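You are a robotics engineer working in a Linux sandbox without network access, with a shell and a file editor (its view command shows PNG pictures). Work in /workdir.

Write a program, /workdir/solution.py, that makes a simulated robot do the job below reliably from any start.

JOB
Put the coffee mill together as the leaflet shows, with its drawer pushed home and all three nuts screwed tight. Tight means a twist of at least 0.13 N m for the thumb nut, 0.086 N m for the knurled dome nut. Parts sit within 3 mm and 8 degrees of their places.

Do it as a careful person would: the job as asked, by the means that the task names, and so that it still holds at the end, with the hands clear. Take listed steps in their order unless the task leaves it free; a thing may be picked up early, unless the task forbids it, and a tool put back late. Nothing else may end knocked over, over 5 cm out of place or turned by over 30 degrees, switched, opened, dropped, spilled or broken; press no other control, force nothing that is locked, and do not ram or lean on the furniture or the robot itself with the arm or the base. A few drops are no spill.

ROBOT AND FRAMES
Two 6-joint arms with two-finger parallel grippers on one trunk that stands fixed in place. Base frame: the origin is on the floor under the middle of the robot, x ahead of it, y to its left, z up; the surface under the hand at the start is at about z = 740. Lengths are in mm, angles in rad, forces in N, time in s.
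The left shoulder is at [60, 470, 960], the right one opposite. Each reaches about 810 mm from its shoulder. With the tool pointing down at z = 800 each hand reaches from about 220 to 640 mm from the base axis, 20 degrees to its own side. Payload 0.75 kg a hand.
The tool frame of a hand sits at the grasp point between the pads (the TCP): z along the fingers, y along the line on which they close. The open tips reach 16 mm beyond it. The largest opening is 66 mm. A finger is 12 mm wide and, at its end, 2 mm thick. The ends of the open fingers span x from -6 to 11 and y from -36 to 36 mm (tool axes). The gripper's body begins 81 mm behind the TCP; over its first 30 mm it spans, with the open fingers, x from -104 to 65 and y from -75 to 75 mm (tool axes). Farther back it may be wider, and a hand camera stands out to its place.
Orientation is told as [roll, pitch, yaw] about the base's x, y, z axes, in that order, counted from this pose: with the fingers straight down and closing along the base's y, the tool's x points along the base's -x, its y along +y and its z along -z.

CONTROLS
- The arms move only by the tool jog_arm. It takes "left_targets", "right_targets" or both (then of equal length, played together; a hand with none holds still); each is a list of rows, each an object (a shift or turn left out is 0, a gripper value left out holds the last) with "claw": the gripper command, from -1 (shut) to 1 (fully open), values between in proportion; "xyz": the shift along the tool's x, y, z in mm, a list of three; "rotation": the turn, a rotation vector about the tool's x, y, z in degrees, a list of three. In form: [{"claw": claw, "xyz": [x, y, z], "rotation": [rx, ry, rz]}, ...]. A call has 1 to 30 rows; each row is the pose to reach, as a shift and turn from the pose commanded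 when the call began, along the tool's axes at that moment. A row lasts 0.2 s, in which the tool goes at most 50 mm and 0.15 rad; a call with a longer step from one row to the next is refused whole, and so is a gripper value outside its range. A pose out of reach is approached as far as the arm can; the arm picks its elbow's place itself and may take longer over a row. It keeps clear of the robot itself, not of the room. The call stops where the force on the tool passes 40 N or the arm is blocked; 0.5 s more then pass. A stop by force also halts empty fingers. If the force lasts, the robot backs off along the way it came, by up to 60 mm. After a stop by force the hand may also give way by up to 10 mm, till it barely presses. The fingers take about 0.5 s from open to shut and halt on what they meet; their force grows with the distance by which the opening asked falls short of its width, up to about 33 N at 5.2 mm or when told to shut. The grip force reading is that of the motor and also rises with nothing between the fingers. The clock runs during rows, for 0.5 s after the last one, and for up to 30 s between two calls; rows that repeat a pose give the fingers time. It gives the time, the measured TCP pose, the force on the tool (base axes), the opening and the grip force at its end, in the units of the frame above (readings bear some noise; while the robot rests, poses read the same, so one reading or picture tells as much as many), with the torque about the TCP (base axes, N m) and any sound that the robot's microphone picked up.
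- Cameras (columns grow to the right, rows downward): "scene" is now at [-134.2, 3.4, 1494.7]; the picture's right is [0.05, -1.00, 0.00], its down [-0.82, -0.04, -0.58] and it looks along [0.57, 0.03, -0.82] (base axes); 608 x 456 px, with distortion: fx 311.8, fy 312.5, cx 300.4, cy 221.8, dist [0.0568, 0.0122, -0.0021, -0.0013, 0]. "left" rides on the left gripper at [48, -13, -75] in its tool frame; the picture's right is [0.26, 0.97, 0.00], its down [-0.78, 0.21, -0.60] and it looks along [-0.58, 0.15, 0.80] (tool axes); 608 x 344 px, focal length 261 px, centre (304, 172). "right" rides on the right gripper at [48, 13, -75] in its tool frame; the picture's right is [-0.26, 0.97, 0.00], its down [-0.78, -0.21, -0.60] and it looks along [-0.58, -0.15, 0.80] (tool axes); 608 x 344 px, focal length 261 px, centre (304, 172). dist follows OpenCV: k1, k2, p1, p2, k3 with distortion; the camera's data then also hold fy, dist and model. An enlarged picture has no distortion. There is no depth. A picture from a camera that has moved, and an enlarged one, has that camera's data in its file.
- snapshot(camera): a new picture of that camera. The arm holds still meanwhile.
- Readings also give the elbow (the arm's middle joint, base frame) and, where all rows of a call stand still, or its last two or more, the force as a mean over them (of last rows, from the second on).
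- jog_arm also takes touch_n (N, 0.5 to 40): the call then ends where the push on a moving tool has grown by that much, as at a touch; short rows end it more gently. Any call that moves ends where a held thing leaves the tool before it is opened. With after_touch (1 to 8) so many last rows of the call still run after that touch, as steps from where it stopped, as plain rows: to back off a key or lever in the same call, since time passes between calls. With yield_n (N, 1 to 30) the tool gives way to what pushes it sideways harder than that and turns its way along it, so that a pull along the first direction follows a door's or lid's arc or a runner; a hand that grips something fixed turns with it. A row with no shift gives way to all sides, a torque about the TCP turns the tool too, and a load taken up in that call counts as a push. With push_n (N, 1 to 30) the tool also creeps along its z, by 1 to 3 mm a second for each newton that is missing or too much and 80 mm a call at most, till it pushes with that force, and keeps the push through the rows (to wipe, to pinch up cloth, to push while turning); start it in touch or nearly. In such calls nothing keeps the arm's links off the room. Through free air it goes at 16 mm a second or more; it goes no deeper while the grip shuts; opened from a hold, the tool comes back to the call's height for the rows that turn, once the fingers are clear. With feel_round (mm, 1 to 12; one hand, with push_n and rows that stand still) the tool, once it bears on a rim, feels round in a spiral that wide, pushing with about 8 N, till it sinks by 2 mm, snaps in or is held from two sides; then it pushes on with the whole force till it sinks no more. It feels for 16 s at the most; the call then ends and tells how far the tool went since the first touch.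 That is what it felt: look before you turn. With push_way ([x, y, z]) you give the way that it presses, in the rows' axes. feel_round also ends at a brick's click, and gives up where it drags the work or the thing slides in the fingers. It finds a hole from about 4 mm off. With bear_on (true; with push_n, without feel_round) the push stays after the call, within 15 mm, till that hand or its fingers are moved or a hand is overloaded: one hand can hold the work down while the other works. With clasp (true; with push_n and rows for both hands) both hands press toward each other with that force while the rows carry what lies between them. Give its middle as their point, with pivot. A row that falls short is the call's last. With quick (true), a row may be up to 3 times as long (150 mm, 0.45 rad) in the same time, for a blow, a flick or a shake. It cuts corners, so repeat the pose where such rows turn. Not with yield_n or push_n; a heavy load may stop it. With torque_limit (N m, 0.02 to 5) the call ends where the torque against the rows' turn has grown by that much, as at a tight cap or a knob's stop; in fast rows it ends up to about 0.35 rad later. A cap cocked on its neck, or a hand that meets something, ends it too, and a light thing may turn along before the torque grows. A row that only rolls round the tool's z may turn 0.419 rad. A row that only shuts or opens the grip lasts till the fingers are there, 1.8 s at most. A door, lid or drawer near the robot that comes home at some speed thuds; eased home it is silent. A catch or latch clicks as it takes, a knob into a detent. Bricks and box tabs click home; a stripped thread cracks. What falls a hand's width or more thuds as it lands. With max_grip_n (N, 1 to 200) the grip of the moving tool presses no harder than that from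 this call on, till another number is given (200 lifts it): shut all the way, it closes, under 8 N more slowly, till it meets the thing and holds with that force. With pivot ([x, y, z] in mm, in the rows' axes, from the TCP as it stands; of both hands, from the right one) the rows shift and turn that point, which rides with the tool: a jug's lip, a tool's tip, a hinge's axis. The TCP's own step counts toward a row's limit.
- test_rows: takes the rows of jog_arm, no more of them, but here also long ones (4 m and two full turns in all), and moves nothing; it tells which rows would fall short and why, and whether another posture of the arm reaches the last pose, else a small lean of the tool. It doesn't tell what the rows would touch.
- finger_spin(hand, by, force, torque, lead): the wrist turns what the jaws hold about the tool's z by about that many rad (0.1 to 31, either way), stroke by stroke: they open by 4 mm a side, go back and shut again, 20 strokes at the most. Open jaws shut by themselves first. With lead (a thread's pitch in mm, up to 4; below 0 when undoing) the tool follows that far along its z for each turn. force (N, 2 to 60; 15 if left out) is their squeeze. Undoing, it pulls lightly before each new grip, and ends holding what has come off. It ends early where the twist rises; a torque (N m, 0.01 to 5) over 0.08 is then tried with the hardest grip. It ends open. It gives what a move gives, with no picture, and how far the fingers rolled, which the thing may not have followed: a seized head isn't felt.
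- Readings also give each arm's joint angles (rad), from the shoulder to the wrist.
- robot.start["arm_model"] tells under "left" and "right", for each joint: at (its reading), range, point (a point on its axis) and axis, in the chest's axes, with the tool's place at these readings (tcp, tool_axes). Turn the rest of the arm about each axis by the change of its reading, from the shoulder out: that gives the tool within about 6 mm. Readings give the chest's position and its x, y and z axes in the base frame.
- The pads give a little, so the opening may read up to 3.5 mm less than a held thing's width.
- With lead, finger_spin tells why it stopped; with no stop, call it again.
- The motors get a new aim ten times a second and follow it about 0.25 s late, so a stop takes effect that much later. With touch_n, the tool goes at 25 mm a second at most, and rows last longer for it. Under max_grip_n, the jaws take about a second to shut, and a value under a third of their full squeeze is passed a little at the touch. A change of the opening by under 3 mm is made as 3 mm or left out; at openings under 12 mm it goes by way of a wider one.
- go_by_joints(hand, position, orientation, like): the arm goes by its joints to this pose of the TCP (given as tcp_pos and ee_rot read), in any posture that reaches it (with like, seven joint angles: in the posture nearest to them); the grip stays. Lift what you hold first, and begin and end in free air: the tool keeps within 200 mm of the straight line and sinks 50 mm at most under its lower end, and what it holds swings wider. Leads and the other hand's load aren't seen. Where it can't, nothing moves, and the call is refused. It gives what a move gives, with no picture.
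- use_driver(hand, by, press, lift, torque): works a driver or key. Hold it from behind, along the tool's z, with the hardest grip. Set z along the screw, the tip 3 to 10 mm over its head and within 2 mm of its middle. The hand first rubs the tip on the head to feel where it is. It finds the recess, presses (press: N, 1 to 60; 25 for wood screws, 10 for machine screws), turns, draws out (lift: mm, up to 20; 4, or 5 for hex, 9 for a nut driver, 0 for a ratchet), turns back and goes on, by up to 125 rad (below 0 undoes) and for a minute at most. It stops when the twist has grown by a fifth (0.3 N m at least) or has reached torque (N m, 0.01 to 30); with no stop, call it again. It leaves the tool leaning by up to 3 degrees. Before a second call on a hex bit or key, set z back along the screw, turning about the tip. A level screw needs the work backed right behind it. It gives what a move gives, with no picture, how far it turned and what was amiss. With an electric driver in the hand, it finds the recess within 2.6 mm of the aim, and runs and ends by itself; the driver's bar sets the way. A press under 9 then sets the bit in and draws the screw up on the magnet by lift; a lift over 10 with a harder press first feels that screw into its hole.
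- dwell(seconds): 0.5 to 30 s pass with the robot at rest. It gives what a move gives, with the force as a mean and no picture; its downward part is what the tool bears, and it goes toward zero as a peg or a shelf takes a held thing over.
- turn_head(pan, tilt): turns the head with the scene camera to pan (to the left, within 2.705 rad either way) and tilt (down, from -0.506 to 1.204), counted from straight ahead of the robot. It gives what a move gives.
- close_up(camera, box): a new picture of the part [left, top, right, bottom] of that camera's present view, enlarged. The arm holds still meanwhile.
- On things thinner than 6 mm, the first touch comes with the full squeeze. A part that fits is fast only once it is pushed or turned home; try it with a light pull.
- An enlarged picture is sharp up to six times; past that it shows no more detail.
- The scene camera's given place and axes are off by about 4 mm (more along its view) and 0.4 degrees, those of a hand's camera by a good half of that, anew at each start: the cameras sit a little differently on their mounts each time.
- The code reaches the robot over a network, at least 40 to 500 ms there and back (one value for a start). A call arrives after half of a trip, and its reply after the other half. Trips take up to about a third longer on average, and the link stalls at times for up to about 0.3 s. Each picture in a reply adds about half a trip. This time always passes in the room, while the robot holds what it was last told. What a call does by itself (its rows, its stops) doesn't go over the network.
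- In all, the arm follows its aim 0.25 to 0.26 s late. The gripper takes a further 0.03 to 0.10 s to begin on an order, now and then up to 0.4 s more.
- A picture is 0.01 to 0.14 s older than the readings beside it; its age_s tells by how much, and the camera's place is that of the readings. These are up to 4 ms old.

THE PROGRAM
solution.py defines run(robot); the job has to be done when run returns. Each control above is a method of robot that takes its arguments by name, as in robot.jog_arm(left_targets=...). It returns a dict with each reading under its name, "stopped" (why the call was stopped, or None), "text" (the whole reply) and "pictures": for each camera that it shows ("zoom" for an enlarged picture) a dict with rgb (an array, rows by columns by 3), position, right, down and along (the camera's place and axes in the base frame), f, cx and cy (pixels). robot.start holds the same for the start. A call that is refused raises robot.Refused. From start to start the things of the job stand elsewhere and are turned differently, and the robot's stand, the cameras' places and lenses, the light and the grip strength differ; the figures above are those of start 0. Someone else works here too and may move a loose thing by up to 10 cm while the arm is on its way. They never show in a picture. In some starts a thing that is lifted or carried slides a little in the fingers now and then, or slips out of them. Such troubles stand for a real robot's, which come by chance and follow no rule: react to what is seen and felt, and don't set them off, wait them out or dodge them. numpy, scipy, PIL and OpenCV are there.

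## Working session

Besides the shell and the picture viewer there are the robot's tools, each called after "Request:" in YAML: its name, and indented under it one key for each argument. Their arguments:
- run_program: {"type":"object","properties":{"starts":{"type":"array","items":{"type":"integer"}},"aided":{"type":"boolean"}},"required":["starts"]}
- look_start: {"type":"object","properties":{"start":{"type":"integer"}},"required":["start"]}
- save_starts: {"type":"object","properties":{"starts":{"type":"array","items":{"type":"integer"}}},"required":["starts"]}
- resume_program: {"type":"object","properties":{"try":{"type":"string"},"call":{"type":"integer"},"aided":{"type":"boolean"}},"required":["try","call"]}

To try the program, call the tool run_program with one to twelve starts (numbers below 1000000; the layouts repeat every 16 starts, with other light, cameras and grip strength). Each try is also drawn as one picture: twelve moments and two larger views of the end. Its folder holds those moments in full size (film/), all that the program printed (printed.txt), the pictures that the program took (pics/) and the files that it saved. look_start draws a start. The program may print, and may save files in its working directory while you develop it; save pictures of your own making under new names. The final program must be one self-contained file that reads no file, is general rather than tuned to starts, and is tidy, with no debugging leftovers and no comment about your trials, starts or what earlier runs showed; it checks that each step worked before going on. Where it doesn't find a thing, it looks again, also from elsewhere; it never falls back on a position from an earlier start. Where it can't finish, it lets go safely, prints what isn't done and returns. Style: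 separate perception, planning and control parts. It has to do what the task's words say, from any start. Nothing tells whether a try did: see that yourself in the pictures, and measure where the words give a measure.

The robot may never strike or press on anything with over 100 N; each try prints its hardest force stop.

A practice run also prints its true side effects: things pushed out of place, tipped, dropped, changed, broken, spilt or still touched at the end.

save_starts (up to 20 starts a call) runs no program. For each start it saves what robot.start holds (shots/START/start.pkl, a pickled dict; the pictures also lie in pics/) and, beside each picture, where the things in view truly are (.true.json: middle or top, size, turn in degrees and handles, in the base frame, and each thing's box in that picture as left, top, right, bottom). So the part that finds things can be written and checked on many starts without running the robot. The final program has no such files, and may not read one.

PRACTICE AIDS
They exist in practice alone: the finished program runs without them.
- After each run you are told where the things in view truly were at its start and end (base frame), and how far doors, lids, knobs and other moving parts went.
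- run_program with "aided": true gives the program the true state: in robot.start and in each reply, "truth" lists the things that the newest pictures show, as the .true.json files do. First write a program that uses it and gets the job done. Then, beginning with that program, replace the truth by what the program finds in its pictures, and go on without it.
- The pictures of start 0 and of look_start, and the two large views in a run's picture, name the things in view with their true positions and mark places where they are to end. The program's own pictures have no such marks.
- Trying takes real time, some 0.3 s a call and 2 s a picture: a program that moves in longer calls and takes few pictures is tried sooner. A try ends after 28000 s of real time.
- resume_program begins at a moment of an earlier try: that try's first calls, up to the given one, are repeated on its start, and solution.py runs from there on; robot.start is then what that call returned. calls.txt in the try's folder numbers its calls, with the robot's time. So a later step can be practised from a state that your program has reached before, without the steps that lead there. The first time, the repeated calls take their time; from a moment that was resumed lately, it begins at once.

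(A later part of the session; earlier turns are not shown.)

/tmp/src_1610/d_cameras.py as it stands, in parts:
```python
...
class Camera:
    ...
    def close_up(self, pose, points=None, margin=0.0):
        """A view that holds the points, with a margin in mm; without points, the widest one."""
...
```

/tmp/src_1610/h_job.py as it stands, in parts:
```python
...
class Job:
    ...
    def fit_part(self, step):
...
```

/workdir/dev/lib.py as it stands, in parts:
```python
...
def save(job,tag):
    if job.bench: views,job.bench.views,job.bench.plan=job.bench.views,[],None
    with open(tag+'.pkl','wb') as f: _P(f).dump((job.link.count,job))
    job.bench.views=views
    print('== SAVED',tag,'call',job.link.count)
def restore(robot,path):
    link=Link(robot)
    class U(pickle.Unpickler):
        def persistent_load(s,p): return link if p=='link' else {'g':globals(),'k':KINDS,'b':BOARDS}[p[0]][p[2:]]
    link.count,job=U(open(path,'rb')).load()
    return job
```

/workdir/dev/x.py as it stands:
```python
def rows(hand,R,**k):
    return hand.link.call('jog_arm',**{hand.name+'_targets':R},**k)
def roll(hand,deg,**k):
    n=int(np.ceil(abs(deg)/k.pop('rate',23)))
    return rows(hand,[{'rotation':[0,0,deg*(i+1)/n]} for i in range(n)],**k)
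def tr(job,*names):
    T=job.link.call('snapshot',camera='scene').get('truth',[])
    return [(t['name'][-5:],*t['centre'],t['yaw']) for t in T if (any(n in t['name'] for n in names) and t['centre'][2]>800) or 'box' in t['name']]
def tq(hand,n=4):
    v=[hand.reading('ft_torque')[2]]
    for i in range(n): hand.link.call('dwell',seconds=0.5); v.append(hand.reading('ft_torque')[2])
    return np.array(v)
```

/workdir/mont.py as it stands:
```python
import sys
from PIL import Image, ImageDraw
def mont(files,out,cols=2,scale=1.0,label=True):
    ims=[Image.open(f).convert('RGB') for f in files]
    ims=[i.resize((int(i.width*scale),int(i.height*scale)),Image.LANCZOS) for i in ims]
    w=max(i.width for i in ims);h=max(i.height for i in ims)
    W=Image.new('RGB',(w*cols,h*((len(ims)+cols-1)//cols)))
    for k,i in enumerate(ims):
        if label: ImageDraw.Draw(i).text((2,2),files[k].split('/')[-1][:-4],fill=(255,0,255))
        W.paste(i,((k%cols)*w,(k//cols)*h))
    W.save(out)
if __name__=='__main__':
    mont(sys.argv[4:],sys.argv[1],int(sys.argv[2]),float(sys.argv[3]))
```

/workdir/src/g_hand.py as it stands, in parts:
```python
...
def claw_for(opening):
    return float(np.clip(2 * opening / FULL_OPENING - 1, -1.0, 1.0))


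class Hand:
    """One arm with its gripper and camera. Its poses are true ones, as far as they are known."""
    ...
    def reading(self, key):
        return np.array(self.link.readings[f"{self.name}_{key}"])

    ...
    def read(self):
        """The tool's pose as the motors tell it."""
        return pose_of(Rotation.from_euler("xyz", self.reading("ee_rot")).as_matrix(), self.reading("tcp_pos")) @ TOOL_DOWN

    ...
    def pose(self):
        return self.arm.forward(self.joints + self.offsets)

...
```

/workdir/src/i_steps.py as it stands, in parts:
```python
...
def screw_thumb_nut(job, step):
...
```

```bash
cd /workdir && cat src/h_job.py src/i_steps.py
```

```text
# =============================================================================
# Control: both hands at the bench.
# =============================================================================

BOX_DOUBT = doubt([8.0, 8.0, 0.3], [0.05, 0.05, 3.0])


class Job:
    """The hands with what is known of the bench, and the sightings that tie them together."""

    def __init__(self, robot):
        self.link = Link(robot)
        self.hands = {name: Hand(self.link, name) for name in ("left", "right")}
        self.arms = {name: hand.arm for name, hand in self.hands.items()}
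        self.bench = None

    def park(self, hand):
        goal = shift(300.0, 470.0 * np.sign(hand.arm.shoulder[1]), 1080.0) @ TOOL_DOWN
        if length(gap(hand.pose, goal)[:3]) > 30:
            room = self.bench.room() if self.bench else Room([])
            hand.travel_to(goal, room, opening=None if hand.load else FULL_OPENING)

    def make_way(self, hand):
        for other in self.hands.values():
            if other is not hand:
                self.park(other)

    def look_round(self):
        for hand in self.hands.values():
            self.park(hand)
        self.bench.photograph()
        self.bench.survey([hand.load for hand in self.hands.values() if hand.load])

    def sight_box(self, hand, reach, spread=BOX_DOUBT, view=None, screens=(), without=None):
        """Measures where the box is, and with that how the hand stands."""
        box = self.bench.box
        view = view or hand.look()
        shape = [(BOX, HERE), *(part.body for part in self.bench.fitted if part is not without)]
        fit = hand.locate(view, shape, level(box.pose), spread, reach, screens)
        if fit.score < 0.35:
            raise Trouble("the box is not where it was")
        box.pose = fit.pose
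        return view

    def sight_part(self, hand, thing, reach, spread):
        view = hand.look(apply(thing.pose, thing.kind.mesh.corners), reach + 4.0)
        fit = hand.locate(view, thing.kind.shape, thing.pose, spread, reach, self.bench.bodies(thing))
        if fit.score < 0.35:
            raise Trouble(f"the {thing.kind.name} is not where it was")
        thing.pose = fit.pose

    def sight_work(self, hand, reach=4.0, margin=None):
        """Measures, in one picture, how the part sits in the hand and where the box is."""
        view = hand.look() if margin is None else hand.look(apply(hand.carried, hand.load.kind.mesh.corners), margin)
        hand.locate_load(view, self.bench.bodies() if reach < 10 else ())
        self.sight_box(hand, reach, view=view, screens=[(hand.load.kind.mesh, hand.carried)])

    def sight_fitted(self, hand, part, spread, margin=None):
        """Fits a part where it should sit in the mill, and gives its pose in the box's frame."""
        bench, mesh = self.bench, part.kind.mesh
        view = hand.look() if margin is None else hand.look(apply(bench.box.pose @ part.pose, mesh.corners), margin)
        self.sight_box(hand, 6.0, view=view, screens=[(mesh, bench.box.pose @ part.pose)], without=part)
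        others = [(BOX, HERE), *(other.body for other in bench.fitted if other is not part)]
        fit = fit_near([view], part.kind.shape, bench.box.pose @ part.pose, spread, 5.0,
                       [(mesh, bench.box.pose @ place) for mesh, place in others], (0.0,))
        fit.pose = inverse(bench.box.pose) @ fit.pose
        return fit


def pick(job, thing, goals):
    """Takes a loose part so that it can be put down at one of some goals, and gives the hand that holds it."""
    bench, kind = job.bench, thing.kind
    room = bench.room(thing)
    cost, name, grip = plan_pick(job.arms, thing, goals, room, room)
    if name is None:
        raise Trouble(f"no hand can take the {kind.name}")
    hand = job.hands[name]
    print("PICK", kind.name, name, grip.lean, round(cost, 1))  #dev
    job.make_way(hand)
    hand.travel_to(backed(thing.pose @ grip.pose, STAND_OFF), bench.room(), opening=FULL_OPENING)
    lean = 4.0 if kind.tips else 0.5
    job.sight_part(hand, thing, 20.0, doubt([5, 5, 2], [lean, lean, 6 if kind.period else 0.01]))
    hand.line(backed(thing.pose @ grip.pose, 24.0))
    job.sight_part(hand, thing, 4.0, doubt([1.5, 1.5, 1.5], [lean / 2, lean / 2, 3 if kind.period else 0.01]))
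    tool = thing.pose @ grip.pose
    hand.line(backed(tool, 12.0), 6.0, opening=grip.opening)
    hand.line(tool, 5.0)
    hand.settle(tool, 0.7)
    held = inverse(hand.pose) @ thing.pose
    opening = hand.grip(0.0)
    print("  opening", opening, g6(tool, hand.pose), hand.reading("grip_force"))  #dev
    if not -4.0 < opening - grip.width < 2.0:
        hand.grip(grip.opening)
        hand.line(backed(hand.pose, STAND_OFF))
        raise Trouble(f"the {kind.name} is not between the fingers")
    hand.load, hand.load_width = Thing(kind, shift(0.0, -apply(held, grip.point)[1], 0.0) @ held), opening
    bench.loose.remove(thing)
    hand.line(raised(hand.pose, 25.0), 6.0)
    hand.locate_load(hand.look(apply(hand.carried, kind.mesh.corners), 12.0))
    print("  held", g6(inverse(grip.pose), hand.load.pose), hand.opening)  #dev
    return hand


def take(job, name, goals):
    """The hand that holds a part of a kind, after picking one up if need be."""
    for hand in job.hands.values():
        if hand.load and hand.load.kind.name == name:
            return hand
    return pick(job, job.bench.nearest(name), goals)


DITHERS = [ORIGIN, ORIGIN, *circle(1.2, 0, 3), *circle(2.2, 0, 5)]
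HEX_DITHERS = (0, 20, -20, 10, -10, 30, 0, 20, -20, 30)
BLOCKED_N = 6.5


class Insertion:
    """A part in a hand on its way into its place."""

    def __init__(self, job, hand, step, place):
        self.job, self.hand, self.step, self.place = job, hand, step, place

    def aim(self, distance, off=HERE):
        """The tool's pose that holds the part so far short of its place."""
        return self.hand.tool_for(self.job.bench.box.pose @ self.step.short_of(self.place @ off, distance))

    def standing(self, off=HERE):
        """How far the part is beside its way, and how far short of its place."""
        point, way = self.step.point, self.step.way
        miss = apply(inverse(self.job.bench.box.pose) @ self.hand.carried, point) - apply(self.place @ off, point)
        return length(miss - way * (miss @ way)), float(-miss @ way)

    def feed(self, distance, off=HERE):
        """Moves the part a little, and tells how it then stands."""
        hand = self.hand
        hand.nudge(self.aim(distance, off), apply(hand.load.pose, self.step.point), self.job.bench.box.pose[:3, :3] @ self.step.way)
        print("  feed %.1f" % distance, np.round(self.standing(off), 1), hand.reading("wrist_force"))  #dev
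        return self.standing(off)

    def line_up(self, gate, off):
        """Brings the part straight before a gate."""
        if not gate + 4.0 < self.standing()[1] < gate + 14.0:
            self.hand.line(self.aim(gate + 10.0, off), 6.0)
        self.feed(min(self.standing()[1], gate + 8.0), off)
        self.job.sight_work(self.hand, margin=22.0)
        beside, short = self.standing(off)
        for _ in range(8):
            if beside < 0.8 and short < gate + 4.0:
                break
            beside, short = self.feed(max(short - 2.5, gate + 2.5) if short > gate + 2.5 else max(short, gate + 0.7), off)

    def enter(self, gate):
        """Passes a gate. Where the part bears on the rim, it is lifted and tried a little aside."""
        on_hex = self.step.name == "crank" and gate == self.step.gates[-1]
        for dither, angle in zip(DITHERS, HEX_DITHERS):
            off = turn(Z, angle) if on_hex else shift(dither)
            self.line_up(gate, off)
            (beside, short), pushes = self.standing(off), 0
            for _ in range(7):
                beside, short = self.feed(short if pushes or (beside > 1.4 and short > gate - 1) else short - 2.5, off)
                if short < gate - 2.5:
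                    self.place = self.place @ off if on_hex else self.place
                    return
                pushes += self.hand.reading("wrist_force")[2] > BLOCKED_N
                if pushes == 2 or (pushes and beside < 0.6):
                    break
            print("  BLOCKED", self.step.name, gate)  #dev
        raise Trouble(f"the {self.step.name} does not go in")

    def go_home(self):
        """Passes the gates and lowers the part until it bears."""
        for _ in range(3):
            for gate in self.step.gates:
                if self.standing()[1] > gate - 2.5:
                    self.enter(gate)
            self.hand.line(self.aim(-1.0), 4.0)
            for _ in range(3):
                if self.standing()[1] < 1.5 or self.hand.reading("wrist_force")[2] > BLOCKED_N:
                    break
                self.feed(-1.0)
            self.job.sight_work(self.hand, margin=22.0)
            print("  seen", np.round(self.standing(), 1), self.hand.reading("wrist_force"))  #dev
            if self.standing()[1] < 2.8:
                return
        raise Trouble(f"the {self.step.name} does not go home")

    def let_go(self):
        """Leaves the part in its place, and gives it as it sits in the box's frame."""
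        hand, kind = self.hand, self.hand.load.kind
        twist = yaw_of(inverse(self.job.bench.box.pose @ self.place) @ hand.carried)
        hand.load = None
        hand.grip(hand.opening + 14.0)
        hand.line(backed(hand.pose, 55.0))
        hand.grip(FULL_OPENING)
        return Thing(kind, self.place @ turn(Z, twist if kind.name in ("spindle", "crank") else 0.0))


class Screwing:
    """A hand that turns a nut down its thread, stroke by stroke."""

    def __init__(self, job, hand, nut, thread):
        self.job, self.hand, self.nut, self.thread = job, hand, nut, thread
        self.seat = nut.pose[:3, 3] - Z * thread.run
        self.stance = plan_strokes(hand.arm, job.bench.box.pose, self.seat, thread)
        self.width, self.idle = GRIPS[nut.kind.name][0].width, []

    def tool(self, angle):
        return self.job.bench.box.pose @ self.stance @ turn(Z, angle, PIVOT)

    def come(self):
        """Brings the open fingers round the nut."""
        job, hand = self.job, self.hand
        hand.travel_to(backed(self.tool(0.0), 50.0), job.bench.room(), opening=FULL_OPENING)
        job.sight_box(hand, 15.0)
        hand.line(backed(self.tool(0.0), 20.0))
        job.sight_box(hand, 5.0)
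        hand.line(backed(self.tool(0.0), 12.0), 6.0, opening=self.width + 16.0)
        hand.line(self.tool(0.0), 5.0)
        hand.settle(self.tool(0.0), 0.9, PIVOT)
        hand.grip(self.width + 7.0)

    def height(self):
        """Looks how far the nut stands over its seat, and sets the hand round it anew."""
        hand = self.hand
        hand.roll(self.tool(0.0), PIVOT, quick=True)
        hand.grip(self.width + 16.0)
        fit = self.job.sight_fitted(hand, self.nut, doubt([0.5, 0.5, 3.0], 0.7), 30.0)
        if fit.score < 0.3:
            raise Trouble(f"the {self.nut.kind.name} is not on its thread")
        self.nut.pose = shift(*self.seat[:2], fit.pose[2, 3])
        hand.settle(self.tool(0.0), 1.0, PIVOT)
        hand.grip(self.width + 7.0)
        print("  height %.1f" % (fit.pose[2, 3] - self.seat[2]), np.round(self.idle[-6:], 2))  #dev
        return fit.pose[2, 3] - self.seat[2]

    def take_hold(self, angle):
        self.hand.roll(self.tool(angle), PIVOT, quick=True)
        if not -4.0 < self.hand.grip(0.0) - self.width < 2.0:
            raise Trouble(f"the {self.nut.kind.name} is not between the fingers")

    def stroke(self):
        """Turns the nut on by a quarter, and tells whether it went freely."""
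        self.take_hold(-STROKE)
        free = self.hand.roll(self.tool(STROKE), PIVOT, torque_limit=0.1)["stopped"] is None
        self.idle += [self.hand.twist] if free else []
        self.hand.grip(self.width + 7.0)
        return free

    def tighten(self):
        """Turns the nut on in small steps up to the wanted twist, and gives the twist that it bore."""
        friction, twists = np.median(self.idle or [0.1]), [0.0]
        self.take_hold(-20.0)
        for angle in np.arange(-14.0, 25.0, 4.0):
            self.hand.roll(self.tool(angle), PIVOT)
            twists.append(self.hand.twist - friction)
            if np.mean(twists[-2:]) >= self.thread.wanted or self.hand.opening < self.width - 4.0:
                break
        print("  twists", np.round(twists, 2), round(friction, 3), self.hand.opening)  #dev
        self.hand.grip(self.width + 7.0)
        return max(np.add(twists[1:], twists[:-1])) / 2

    def screw_down(self):
        """Runs the nut down, and tightens it when it bears on its seat."""
        tries = 0
        for _ in range(14):
            free = all(self.stroke() for _ in range(7))
            if self.height() < 2.0 and not free:
                twist, tries = self.tighten(), tries + 1
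                if twist >= self.thread.wanted or (tries > 1 and twist >= self.thread.least + 0.03):
                    return
        raise Trouble(f"the {self.nut.kind.name} does not come tight")

    def leave(self):
        self.hand.roll(self.tool(0.0), PIVOT, quick=True)
        self.hand.grip(self.width + 16.0)
        self.hand.line(backed(self.hand.pose, 50.0))

# =============================================================================
# Control: the steps of the job.
# =============================================================================


def get_bearings(job):
    """Measures the cameras' and joints' errors, and finds the parts and the front of the box."""
    for hand in job.hands.values():
        hand.find_mount()
        job.park(hand)
    bench = job.bench = Bench(job.link)
    job.look_round()
    surveyed, places, views = bench.box.pose, [], []
    for hand in job.hands.values():
        bench.box.pose = level(surveyed)
        hand.travel_to(plan_viewpoint(hand.arm, apply(bench.box.pose, Z * 50), 190.0), bench.room())
        view = job.sight_box(hand, 45.0, doubt([12.0, 12.0, 0.3], [0.05, 0.05, 0.7]))
        places.append(bench.box.pose)
        views.append((view, bench.box.pose))
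        job.park(hand)
    bench.box.pose = surveyed
    bench.aim_head(between(*places, 0.5))
    bench.box.pose = level(between(*places, 0.5))
    bench.survey()
    views.append((bench.plan, bench.box.pose))
    if sum(opening_shows(view, box) - opening_shows(view, box @ turn(Z, 180)) for view, box in views) < 0:
        bench.box.pose = bench.box.pose @ turn(Z, 180)


def move_box(job):
    bench = job.bench
    for _ in range(6):
        box = level(bench.box.pose)
        way = plan_box_ways(box, Room(bench.bodies(bench.box) + bench.boards))[0]
        miss = gap(box, way[-1])
        if length(miss[:2]) < 12 and abs(np.degrees(miss[5])) < 6:
            return
        name, grip, stroke = plan_box_stroke(job.arms, way, bench.room(bench.box))
        hand = job.hands[name]
        job.make_way(hand)
        hand.travel_to(backed(box @ grip.pose, STAND_OFF), bench.room(), opening=grip.opening)
        job.sight_box(hand, 20.0)
        hand.line(backed(bench.box.pose @ grip.pose, 20.0))
        job.sight_box(hand, 6.0)
        hand.settle(backed(bench.box.pose @ grip.pose, 18.0), 1.0)
        hand.line(bench.box.pose @ grip.pose, 6.0)
        hand.settle(bench.box.pose @ grip.pose, 1.5)
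        hand.grip(0.0)
        held = inverse(level(bench.box.pose)) @ hand.pose
        path = [hand.joints_for(pose @ held) for pose in stroke[1:]]
        for part in np.array_split(path, 1 + len(path) // 20):
            if hand.play(part)["stopped"]:
                break
        bench.box.pose = level(hand.pose @ inverse(held))
        hand.grip(grip.opening)
        hand.line(backed(hand.pose, 45.0))
        job.sight_box(hand, 15.0)
    raise Trouble("the box does not come to its place")


def fit_drawer(job, step):
    """Slides the drawer half way in."""
    bench, place = job.bench, step.places[0]
    hand = take(job, "drawer", [bench.box.pose @ step.short_of(place, 46.0)])
    slide = Insertion(job, hand, step, place)
    hand.travel_to(slide.aim(step.above, shift(Z * 6.0)), bench.room())
    job.sight_work(hand, 15.0)
    for distance, height in ((106.0, 5.0), (101.0, 4.0), (97.0, 2.5), (94.0, 1.0), (92.0, 0.3), (89.0, 0.3), (85.0, 0.3)):
        slide.feed(distance, shift(Z * height))
        if distance == 101.0:
            job.sight_work(hand)
    hand.line(slide.aim(48.0, shift(Z)), 5.0)
    job.sight_work(hand)
    print("  drawer", g6(place, inverse(bench.box.pose) @ hand.carried), hand.reading("wrist_force"))  #dev
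    bench.fitted.append(Thing(KINDS["drawer"], step.short_of(place, slide.standing()[1])))
    hand.load = None
    hand.grip(FULL_OPENING)
    hand.line(backed(hand.pose, 45.0))


def push_drawer(job, step):
    """Pushes the drawer home with a fingertip on either side of its knob."""
    bench, hand, place, pusher = job.bench, job.hands["left"], step.places[0], DRAWER_PUSH.pose
    drawer = bench.part("drawer")
    start = bench.box.pose @ step.short_of(drawer.pose, 8.0) @ pusher
    hand.line(raised(start, 35.0), opening=DRAWER_PUSH.opening)
    hand.line(start)
    hand.settle(start, 1.5)
    hand.line(bench.box.pose @ step.short_of(place, 8.0) @ pusher, 6.0)
    hand.line(bench.box.pose @ step.short_of(place, -3.0) @ pusher, 2.0)
    print("  push", g6(bench.box.pose @ place @ pusher, hand.pose), hand.reading("wrist_force"))  #dev
    hand.line(raised(bench.box.pose @ step.short_of(place, 40.0) @ pusher, 15.0), opening=FULL_OPENING)
    drawer.pose = place
    fit = job.sight_fitted(hand, drawer, doubt([0.5, 3, 0.5], 0.5))
    print("  CHECK drawer", g6(place, fit.pose))  #dev


def fit_part(job, step):
    """Lowers a part into its place."""
    bench = job.bench
    places = plan_places(step, bench)
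    hand = take(job, step.name, [bench.box.pose @ place for place in places])
    goals = [bench.box.pose @ place for place in places]
    insertion = Insertion(job, hand, step, places[plan_place(hand.arm, hand.load.pose, goals, bench.room(), hand.opening)[1]])
    hand.travel_to(insertion.aim(step.above), bench.room())
    job.sight_work(hand, 15.0)
    insertion.go_home()
    part = insertion.let_go()
    bench.fitted.append(part)
    fit = job.sight_fitted(hand, part, doubt(2.0, 5.0 if step.name == "crank" else 2.0))
    print("  CHECK", step.name, g6(part.pose, fit.pose))  #dev
    if step.name == "crank":
        part.pose = fit.pose


def screw_thumb_nut(job, step):
    hand = job.hands["right"]
    job.make_way(hand)
    screwing = Screwing(job, hand, job.bench.part(step.name), step.thread)
    screwing.come()
    screwing.screw_down()
    screwing.leave()


def screw_dome_nut(job, step):
    """The spindle turns freely, so the left hand stands in the crank's way meanwhile."""
    bench, left, right = job.bench, job.hands["left"], job.hands["right"]
    job.make_way(left)
    left.travel_to(raised(backed(plan_block(bench.box.pose), 80.0), 30.0), bench.room(), opening=FULL_OPENING)
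    job.sight_box(left, 30.0)
    left.line(backed(plan_block(bench.box.pose), 50.0))
    job.sight_box(left, 8.0)
    left.grip(0.0)
    left.line(plan_block(bench.box.pose), 8.0)
    left.settle(plan_block(bench.box.pose), 2.5)
    screwing = Screwing(job, right, bench.part(step.name), step.thread)
    screwing.come()
    screwing.screw_down()
    left.line(backed(left.pose, 70.0))
    job.park(left)
    screwing.leave()
```

```bash
cd /workdir && cat runs/026_start1/printed.txt | tail -80; tail -30 runs/026_start1/calls.txt | cut -c1-220; ls runs/026_start1
```

```text
  feed 5.5 [0.8 5.4] [1.5 4.2 1.4]
  feed 2.9 [0.5 2.3] [ 0.6 -0.8  1.1]
  [8] thumb nut 0.56 n132 [ 0.1  0.1 -0.3 -0.6  0.5  0. ]
  [9] box 0.64 n138 [ 0.3 -0.3 -0.2 -0.   0.1 -0. ]
  seen [0.2 1.8] [ 0.7  0.3 10.5]
  [10] box 0.56 n348 [-1.3 -0.6  0.3 -0.  -0.   0.2]
  [11] thumb nut 0.47 n56 [ 0.6  0.6  0.3 -0.2  0.2  0.1]
  CHECK thumb nut [-0.59 -0.56  0.26  0.18 -0.18  0.06]
  [12] box 0.55 n380 [ 0.4  0.2 -0.5  0.   0.   0.1]
  [13] box 0.52 n416 [ 0.3 -0.   0.7  0.   0.   0. ]
  [14] box 0.55 n187 [-0.9 -0.3 -0.1  0.3  0.3 -0.3]
  [15] thumb nut 0.57 n119 [-0.3  0.3 -0.3 -0.4 -0.1  0.1]
  height 5.9 [0.09 0.08 0.05 0.1  0.07 0.11]
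  [16] box 0.54 n184 [-0.  -0.6 -0.3 -0.1  0.1 -0.2]
  [17] thumb nut 0.52 n119 [-0.5 -0.1 -1.6 -0.2 -0.2  0. ]
  height 4.3 [0.05 0.16 0.08 0.08 0.22 0.06]
  [18] box 0.60 n172 [-0.3 -0.3  0.4 -0.1  0.  -0. ]
  [19] thumb nut 0.55 n119 [-0.2 -0.2 -2.2  0.  -0.1 -0. ]
  height 2.1 [0.08 0.07 0.07 0.1  0.13 0.14]
  STOP 394 jog_arm stopped in row 4 (right hand): the torque grew by the amount asked; the commanded pose is now the measured one
  [20] box 0.60 n173 [-0.4 -0.2 -0.3  0.   0.  -0.3]
  [21] thumb nut 0.52 n120 [-0.2 -0.1 -0.7  0.1 -0.2  0. ]
  height 1.4 [0.1  0.13 0.14 0.12 0.15 0.12]
  twists [0.   0.27 0.27] 0.087 18.6
[('l box', 295.0, -80.0, 791.0, 179.0), ('b nut', 242.0, -131.0, 839.0, -87.0)]
== SAVED nut4 call 410
PICK thumb nut right 10 1.7
  [22] thumb nut 0.63 n139 [ 4.3  1.   2.8 -0.  -0.2  0.1]
  [23] thumb nut 0.54 n245 [ 0.7  0.6  0.8 -0.   0.  -0.2]
  opening 18.9 [-0.53  1.04 -0.28 -0.34  0.38  0.  ] 32.7
  [24] thumb nut 0.61 n188 [ 0.3  0.3  0.3  0.1  0.3 -0. ]
  held [-0.42  0.08 -0.46 -0.28 -0.16  0.25] 18.9
  [25] thumb nut 0.61 n68 [ 0.2  0.2 -0.5 -0.3  0.1 -0. ]
  [26] box 0.68 n47 [-1.6 -0.5 -0.  -0.4  0.   0.1]
  feed 13.5 [ 1.2 13.3] [-1.4 -3.4  1.5]
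  [27] thumb nut 0.65 n134 [-0.2 -0.2  0.4  0.1 -0.  -0. ]
  [28] box 0.63 n28 [ 0.6  0.2  0.3 -0.1 -0.1  0.1]
  feed 10.9 [0.8 8.4] [-0.6 -1.7  2.3]
  feed 5.9 [0.7 5.7] [-1.3 -3.2  2.7]
  feed 3.2 [0.7 4.6] [3.5 5.4 6.5]
  feed 2.1 [0.7 2.4] [3.5 2.3 3.2]
  [29] thumb nut 0.60 n133 [-0.1 -0.1  0.1 -0.   0.2 -0. ]
  [30] box 0.66 n28 [-0.  -0.3  0.2 -0.1 -0.1 -0.2]
  seen [ 0.3 -0.2] [ -9.9 -15.8   4.4]
  [31] box 0.77 n64 [-0.9 -0.2 -0.2 -0.1  0.1  0.4]
  [32] thumb nut 0.57 n55 [ 0.8 -0.1 -0.4 -0.1 -0.2 -0.1]
  CHECK thumb nut [-0.76  0.13 -0.43  0.14  0.21 -0.06]
  [33] box 0.69 n138 [ 1.   1.3  0.7 -0.  -0.1 -0.2]
  [34] box 0.71 n116 [-0.2 -0.8  0.3 -0.1 -0.  -0.1]
  [35] box 0.74 n52 [-0.5 -0.3  0.2 -0.2  0.1  0.3]
  [36] thumb nut 0.59 n119 [ 0.3  0.1 -1.3  0.3  0.4 -0. ]
  height 4.9 [0.06 0.05 0.07 0.12 0.1  0.06]
  [37] box 0.72 n44 [-0.3  0.1  0.  -0.  -0.   0.4]
  [38] thumb nut 0.59 n118 [ 0.4 -0.1 -1.7  0.2  0.4 -0. ]
  height 3.2 [0.12 0.05 0.09 0.09 0.12 0.11]
  [39] box 0.71 n38 [-0.9  0.4  0.3 -0.   0.1  0.4]
  [40] thumb nut 0.58 n118 [ 0.5 -0.  -1.9  0.3  0.4 -0. ]
  height 1.3 [0.09 0.1  0.07 0.04 0.12 0.1 ]
Traceback (most recent call last):
  File "solution.py", line 7, in run
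    fit_part(job,STEPS[k]); screw_thumb_nut(job,STEPS[k]); print(tr(job,'thumb')); save(job,'nut%d'%k)
                            ~~~~~~~~~~~~~~~^^^^^^^^^^^^^^
  File "/workdir/src/i_steps.py", line 122, in screw_thumb_nut
    screwing.screw_down()
    ~~~~~~~~~~~~~~~~~~~^^
  File "/workdir/src/h_job.py", line 267, in screw_down
    free = all(self.stroke() for _ in range(7))
  File "/workdir/src/h_job.py", line 267, in <genexpr>
    free = all(self.stroke() for _ in range(7))
               ~~~~~~~~~~~^^
  File "/workdir/src/h_job.py", line 244, in stroke
    self.take_hold(-STROKE)
    ~~~~~~~~~~~~~~^^^^^^^^^
  File "/workdir/src/h_job.py", line 240, in take_hold
    raise Trouble(f"the {self.nut.kind.name} is not between the fingers")
<run_path>.Trouble: the thumb nut is not between the fingers
535 826.5 s jog_arm
536 830.6 s jog_arm
537 831.6 s jog_arm
538 833.2 s jog_arm
539 834.2 s jog_arm
540 838.3 s jog_arm
541 839.6 s jog_arm
542 841.4 s jog_arm
543 842.4 s jog_arm
544 847.0 s jog_arm
545 848.0 s jog_arm
546 849.9 s jog_arm
547 851.1 s jog_arm
548 855.5 s jog_arm
549 856.5 s jog_arm
550 857.8 s jog_arm
551 858.9 s jog_arm
552 859.0 s close_up
553 861.0 s jog_arm
554 862.0 s jog_arm
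555 863.2 s jog_arm
556 864.2 s jog_arm
557 868.3 s jog_arm
558 869.3 s jog_arm
559 870.9 s jog_arm
560 871.9 s jog_arm
561 875.8 s jog_arm
562 876.8 s jog_arm
563 878.4 s jog_arm
564 879.4 s jog_arm
calls.txt
film
film.png
fits
nut4.pkl
pics
printed.txt
solution.py
```

```bash
cd /workdir && cat > solution.py <<'EOF'
exec(open('/workdir/dev/lib.py').read()); exec(open('/workdir/dev/x.py').read())
def run(robot):
    print(robot.start['text'])
    r=robot.snapshot(camera='right'); print([ (t['name'],t['centre'],t['yaw'],t.get('tilt')) for t in r.get('truth',[]) if 'nut' in t['name'] or 'box' in t['name']])
    r=robot.close_up(camera='right',box=[150,40,450,210])
    r=robot.jog_arm(right_targets=[{'claw':claw_for(26.5)}]); print(r['right_gripper_width'])
    r=robot.close_up(camera='right',box=[150,40,450,210])
    r=robot.jog_arm(right_targets=[{'claw':-1}]); print(r['text'])
    r=robot.close_up(camera='right',box=[150,40,450,210])
    r=robot.close_up(camera='scene',box=[250,180,400,293])
EOF
```

```text
(no output)
```

Request:
resume_program:
  try: "026_start1"
  call: 564
  aided: true

```text
start 1: the program ran to its end; ended at 882 s after 7 calls; force stops 0; side effects: none; picture: runs/027_start1/film.png
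truly, at the start (base frame, mm): coffee mill box middle [585.0, 14.0, 791.0], turned 80.0 degrees; mill drawer middle [500.0, 296.0, 769.0], turned 143.0 degrees; ring burr middle [492.0, 176.0, 762.0], turned -5.0 degrees; burr spindle middle [667.0, 184.0, 804.0], turned -90.0 degrees; mill hopper middle [655.0, -205.0, 776.0], turned -90.0 degrees; mill crank middle [423.0, -264.0, 758.0], turned 24.0 degrees; thumb nut middle [553.0, -165.0, 758.0], turned -104.0 degrees; thumb nut middle [494.0, -156.0, 758.0], turned 69.0 degrees; knurled dome nut middle [576.0, -355.0, 750.0], turned -166.0 degrees; burr board middle [597.0, 229.0, 752.0], turned -90.0 degrees
truly, at the end (base frame, mm): coffee mill box middle [294.0, -79.0, 791.0], turned 179.0 degrees; mill drawer middle [294.0, -50.0, 769.0], turned 179.0 degrees; ring burr middle [294.0, -79.0, 827.0], turned 59.0 degrees; burr spindle middle [294.0, -80.0, 855.0], turned -110.0 degrees; mill hopper middle [294.0, -80.0, 853.0], turned -136.0 degrees; mill crank middle [423.0, -264.0, 758.0], turned 24.0 degrees; thumb nut middle [347.0, -28.0, 840.0], turned 25.0 degrees; thumb nut middle [242.0, -131.0, 839.0], turned -87.0 degrees; hopper board middle [595.0, -205.0, 745.0], turned -90.0 degrees; burr board middle [596.0, 229.0, 752.0], turned -90.0 degrees
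time_s: 879.4
left_tcp_pos: [292.9, 479.7, 1077.4]
left_ee_rot: [0.049, 0.028, -0.037]
left_wrist_force: [0.2, 0.6, 0.8]
left_mean force: [0.28, 0.23, 0.15]
left_ft_torque: [-0.04, -0.01, 0.03]
left_gripper_width: 66.0
left_grip_force: 0.1
left_joint angles: [0.002, -0.398, 0.0, 1.911, -0.051, 1.655, -0.04]
left_elbow: [-1.1, 469.9, 1259.9]
right_tcp_pos: [350.7, -30.7, 864.3]
right_ee_rot: [-0.036, 0.08, 1.586]
right_wrist_force: [-2.7, -5.9, -2.4]
right_mean force: [-3.6, -4.92, -2.45]
right_ft_torque: [0.02, -0.09, -0.06]
right_gripper_width: 0.0
right_grip_force: 23.0
right_joint angles: [1.014, 0.742, 0.0, 1.091, -0.077, 1.358, -0.555]
right_elbow: [190.1, -261.3, 1141.0]
right joints allow a turn about the tool's z of: [3.491, -2.443]
chest position: [-0.2, 0.1, 960.0]
chest axes: [[1.0, 0.0, 0.0], [0.0, 1.0, 0.0], [0.0, 0.0, 1.0]]
head pan, tilt: [0.0, 0.848]
[('coffee mill box', [294.0, -79.0, 791.0], 179.0, 0), ('thumb nut', [347.0, -28.0, 840.0], 25.0, 0), ('knurled dome nut', [576.0, -355.0, 750.0], -166.0, 0)]
26.9
time_s: 882.0
left_tcp_pos: [292.9, 479.7, 1077.4]
left_ee_rot: [0.049, 0.028, -0.037]
left_wrist_force: [0.5, 0.3, -0.2]
left_mean force: [-0.1, -0.03, -0.01]
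left_ft_torque: [0.0, -0.01, -0.01]
left_gripper_width: 66.0
left_grip_force: 0.0
left_joint angles: [0.002, -0.398, 0.0, 1.911, -0.051, 1.655, -0.04]
left_elbow: [-1.1, 469.9, 1259.9]
right_tcp_pos: [351.7, -29.6, 864.4]
right_ee_rot: [-0.044, 0.075, 1.586]
right_wrist_force: [-0.2, -0.4, -2.0]
right_mean force: [1.45, 2.19, -1.16]
right_ft_torque: [0.12, -0.02, -0.02]
right_gripper_width: 0.0
right_grip_force: 26.2
right_joint angles: [1.014, 0.742, 0.0, 1.093, -0.079, 1.351, -0.555]
right_elbow: [190.1, -261.3, 1141.0]
right joints allow a turn about the tool's z of: [3.491, -2.443]
chest position: [-0.2, 0.1, 960.0]
chest axes: [[1.0, 0.0, 0.0], [0.0, 1.0, 0.0], [0.0, 0.0, 1.0]]
head pan, tilt: [0.0, 0.848]
```

```bash
cd /workdir && ls runs/027_start1/pics | head -20; python3 mont.py pics/m.png 2 1 $(ls runs/027_start1/pics/*zoom*.png | tail -4)
```

```text
621_right.json
621_right.png
622_zoom.json
622_zoom.png
624_zoom.json
624_zoom.png
626_zoom.json
626_zoom.png
627_zoom.json
627_zoom.png
```

View /workdir/pics/m.png

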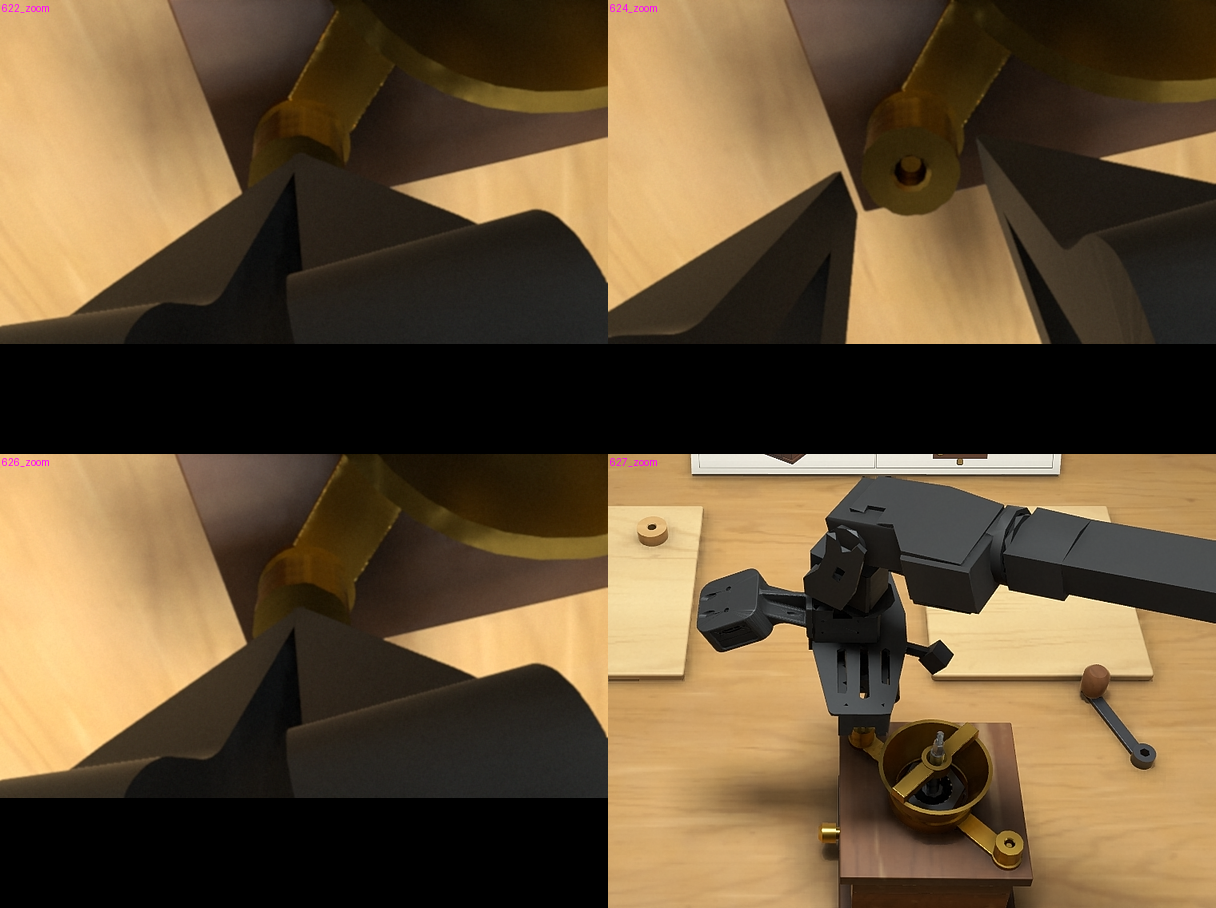

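```bash
cd /workdir && cat > solution.py <<'EOF'
exec(open('/workdir/dev/lib.py').read()); exec(open('/workdir/dev/x.py').read())
def run(robot):
    job=restore(robot,'/workdir/runs/026_start1/nut4.pkl'); bench=job.bench
    fit_part(job,STEPS[5]); save(job,'placed')
    global _play
    _play=Hand.play
    def play(self,*a,**k):
        r=_play(self,*a,**k)
        print('   z read %.1f est %.1f box %.1f'%(self.read[2,3],self.pose[2,3],bench.box.pose[2,3]), 'slack',np.round(self.slack*1000),'q',np.round(self.joints,3), self.reading('wrist_force'))
        return r
    Hand.play=play
    screw_thumb_nut(job,STEPS[5]); print(tr(job,'thumb')); save(job,'nut5')
EOF
```

```text
(no output)
```

Request:
resume_program:
  try: "026_start1"
  call: 410
  aided: true

```text
start 1: the program ran to its end; ended at 892 s after 170 calls; force stops 0; side effects: none; picture: runs/028_start1/film.png
truly, at the start (base frame, mm): coffee mill box middle [585.0, 14.0, 791.0], turned 80.0 degrees; mill drawer middle [500.0, 296.0, 769.0], turned 143.0 degrees; ring burr middle [492.0, 176.0, 762.0], turned -5.0 degrees; burr spindle middle [667.0, 184.0, 804.0], turned -90.0 degrees; mill hopper middle [655.0, -205.0, 776.0], turned -90.0 degrees; mill crank middle [423.0, -264.0, 758.0], turned 24.0 degrees; thumb nut middle [553.0, -165.0, 758.0], turned -104.0 degrees; thumb nut middle [494.0, -156.0, 758.0], turned 69.0 degrees; knurled dome nut middle [576.0, -355.0, 750.0], turned -166.0 degrees; burr board middle [597.0, 229.0, 752.0], turned -90.0 degrees
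truly, at the end (base frame, mm): coffee mill box middle [294.0, -80.0, 791.0], turned 179.0 degrees; mill drawer middle [294.0, -51.0, 769.0], turned 179.0 degrees; ring burr middle [295.0, -80.0, 827.0], turned 60.0 degrees; burr spindle middle [294.0, -81.0, 855.0], turned -111.0 degrees; mill hopper middle [294.0, -80.0, 853.0], turned -136.0 degrees; mill crank middle [423.0, -264.0, 758.0], turned 24.0 degrees; thumb nut middle [347.0, -29.0, 839.0], turned -90.0 degrees; thumb nut middle [242.0, -132.0, 839.0], turned -87.0 degrees; knurled dome nut middle [576.0, -355.0, 750.0], turned -166.0 degrees; hopper board middle [595.0, -205.0, 745.0], turned -90.0 degrees; burr board middle [596.0, 229.0, 752.0], turned -90.0 degrees
5.3 -0.3]
  [18] box 0.73 n51 [-0.2 -0.3  0.4 -0.2 -0.  -0.1]
  [19] thumb nut 0.54 n118 [ 0.4 -0.  -1.8  0.1  0.2  0. ]
  height 0.8 [0.07 0.09 0.08 0.09 0.12 0.11]
   z read 855.4 est 855.8 box 740.0 slack [ 1. 15.  2. -0. -5. -4.] q [ 1.01  0.76  1.1  -0.08  1.35 -0.55] [-4.3 -6.8  0.5]
   z read 855.4 est 855.7 box 740.0 slack [ 1. 15.  2. -2. -0.  4.] q [ 1.01  0.76  1.1  -0.09  1.34  1.  ] [ 1.4  2.2 -0.7]
   z read 854.9 est 855.4 box 740.0 slack [ 1. 17. -2.  0.  1. -6.] q [ 1.01  0.75  1.1  -0.08  1.33 -0.54] [3.  5.6 0.1]
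   z read 854.7 est 855.0 box 740.0 slack [ 2. 17. -4. -3.  1.  3.] q [ 1.01  0.76  1.1  -0.09  1.34  1.  ] [ 0.  -1.4  0.5]
   z read 854.7 est 855.3 box 740.0 slack [ 3. 17. -4. -1.  2. -5.] q [ 1.01  0.76  1.1  -0.08  1.33 -0.55] [3.3 6.2 1.1]
   z read 854.8 est 855.1 box 740.0 slack [ 4. 15. -1. -1.  1.  5.] q [ 1.01  0.76  1.09 -0.09  1.34  1.  ] [-0.8 -4.  -0.7]
   z read 854.5 est 855.1 box 740.0 slack [ 5. 15.  1. -1.  0. -2.] q [ 1.01  0.76  1.09 -0.07  1.33 -0.55] [2.  3.8 0.7]
  STOP 565 jog_arm stopped in row 4 (right hand): the torque grew by the amount asked; the commanded pose is now the measured one
   z read 854.4 est 855.0 box 740.0 slack [-0. 17.  9. -0. -1. -0.] q [ 1.01  0.76  1.1  -0.08  1.33 -0.26] [ 4.6 10.5  2.9]
   z read 854.6 est 855.0 box 740.0 slack [ 1. 18.  8. -1. -2.  6.] q [ 1.01  0.76  1.09 -0.08  1.34  0.21] [-1.7 -1.8 -0.3]
  [20] box 0.73 n44 [-0.9 -0.4  0.1 -0.1  0.1  0.3]
  [21] thumb nut 0.54 n120 [ 0.4 -0.  -0.6  0.2  0.4 -0. ]
   z read 854.3 est 854.9 box 740.0 slack [ 1. 17.  8.  0. -1.  3.] q [ 1.01  0.76  1.1  -0.08  1.34  0.22] [-1.4 -1.9  0. ]
  height 0.3 [0.09 0.12 0.11 0.09 0.12 0.14]
   z read 854.4 est 855.0 box 740.0 slack [ 0. 18.  8.  1. -1. -6.] q [ 1.01  0.76  1.1  -0.07  1.34 -0.11] [0.1 0.9 0.4]
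   z read 854.3 est 855.0 box 740.0 slack [ 1. 17.  9.  1.  1.  4.] q [ 1.01  0.76  1.09 -0.07  1.34 -0.03] [ 0.8 -1.6 -0.4]
   z read 854.9 est 855.5 box 740.0 slack [ 3. 17. 11.  1. -3.  2.] q [ 1.01  0.76  1.09 -0.07  1.34  0.04] [ 1.6 -0.6 -0.1]
  twists [0.   0.32 0.28] 0.089 18.4
   z read 854.6 est 855.3 box 740.0 slack [ 3. 17. 10.  1. -3.  1.] q [ 1.01  0.76  1.09 -0.07  1.35  0.22] [-0.4 -0.8 -0.2]
   z read 914.6 est 915.2 box 740.0 slack [ -1. -12.  -6.   0.  -3.  -1.] q [ 1.01  0.7   1.   -0.07  1.48  0.23] [ 1.5  0.4 -4.2]
[('l box', 294.0, -80.0, 791.0, 179.0), ('b nut', 347.0, -29.0, 839.0, -90.0), ('b nut', 242.0, -132.0, 839.0, -87.0)]
== SAVED nut5 call 580
```

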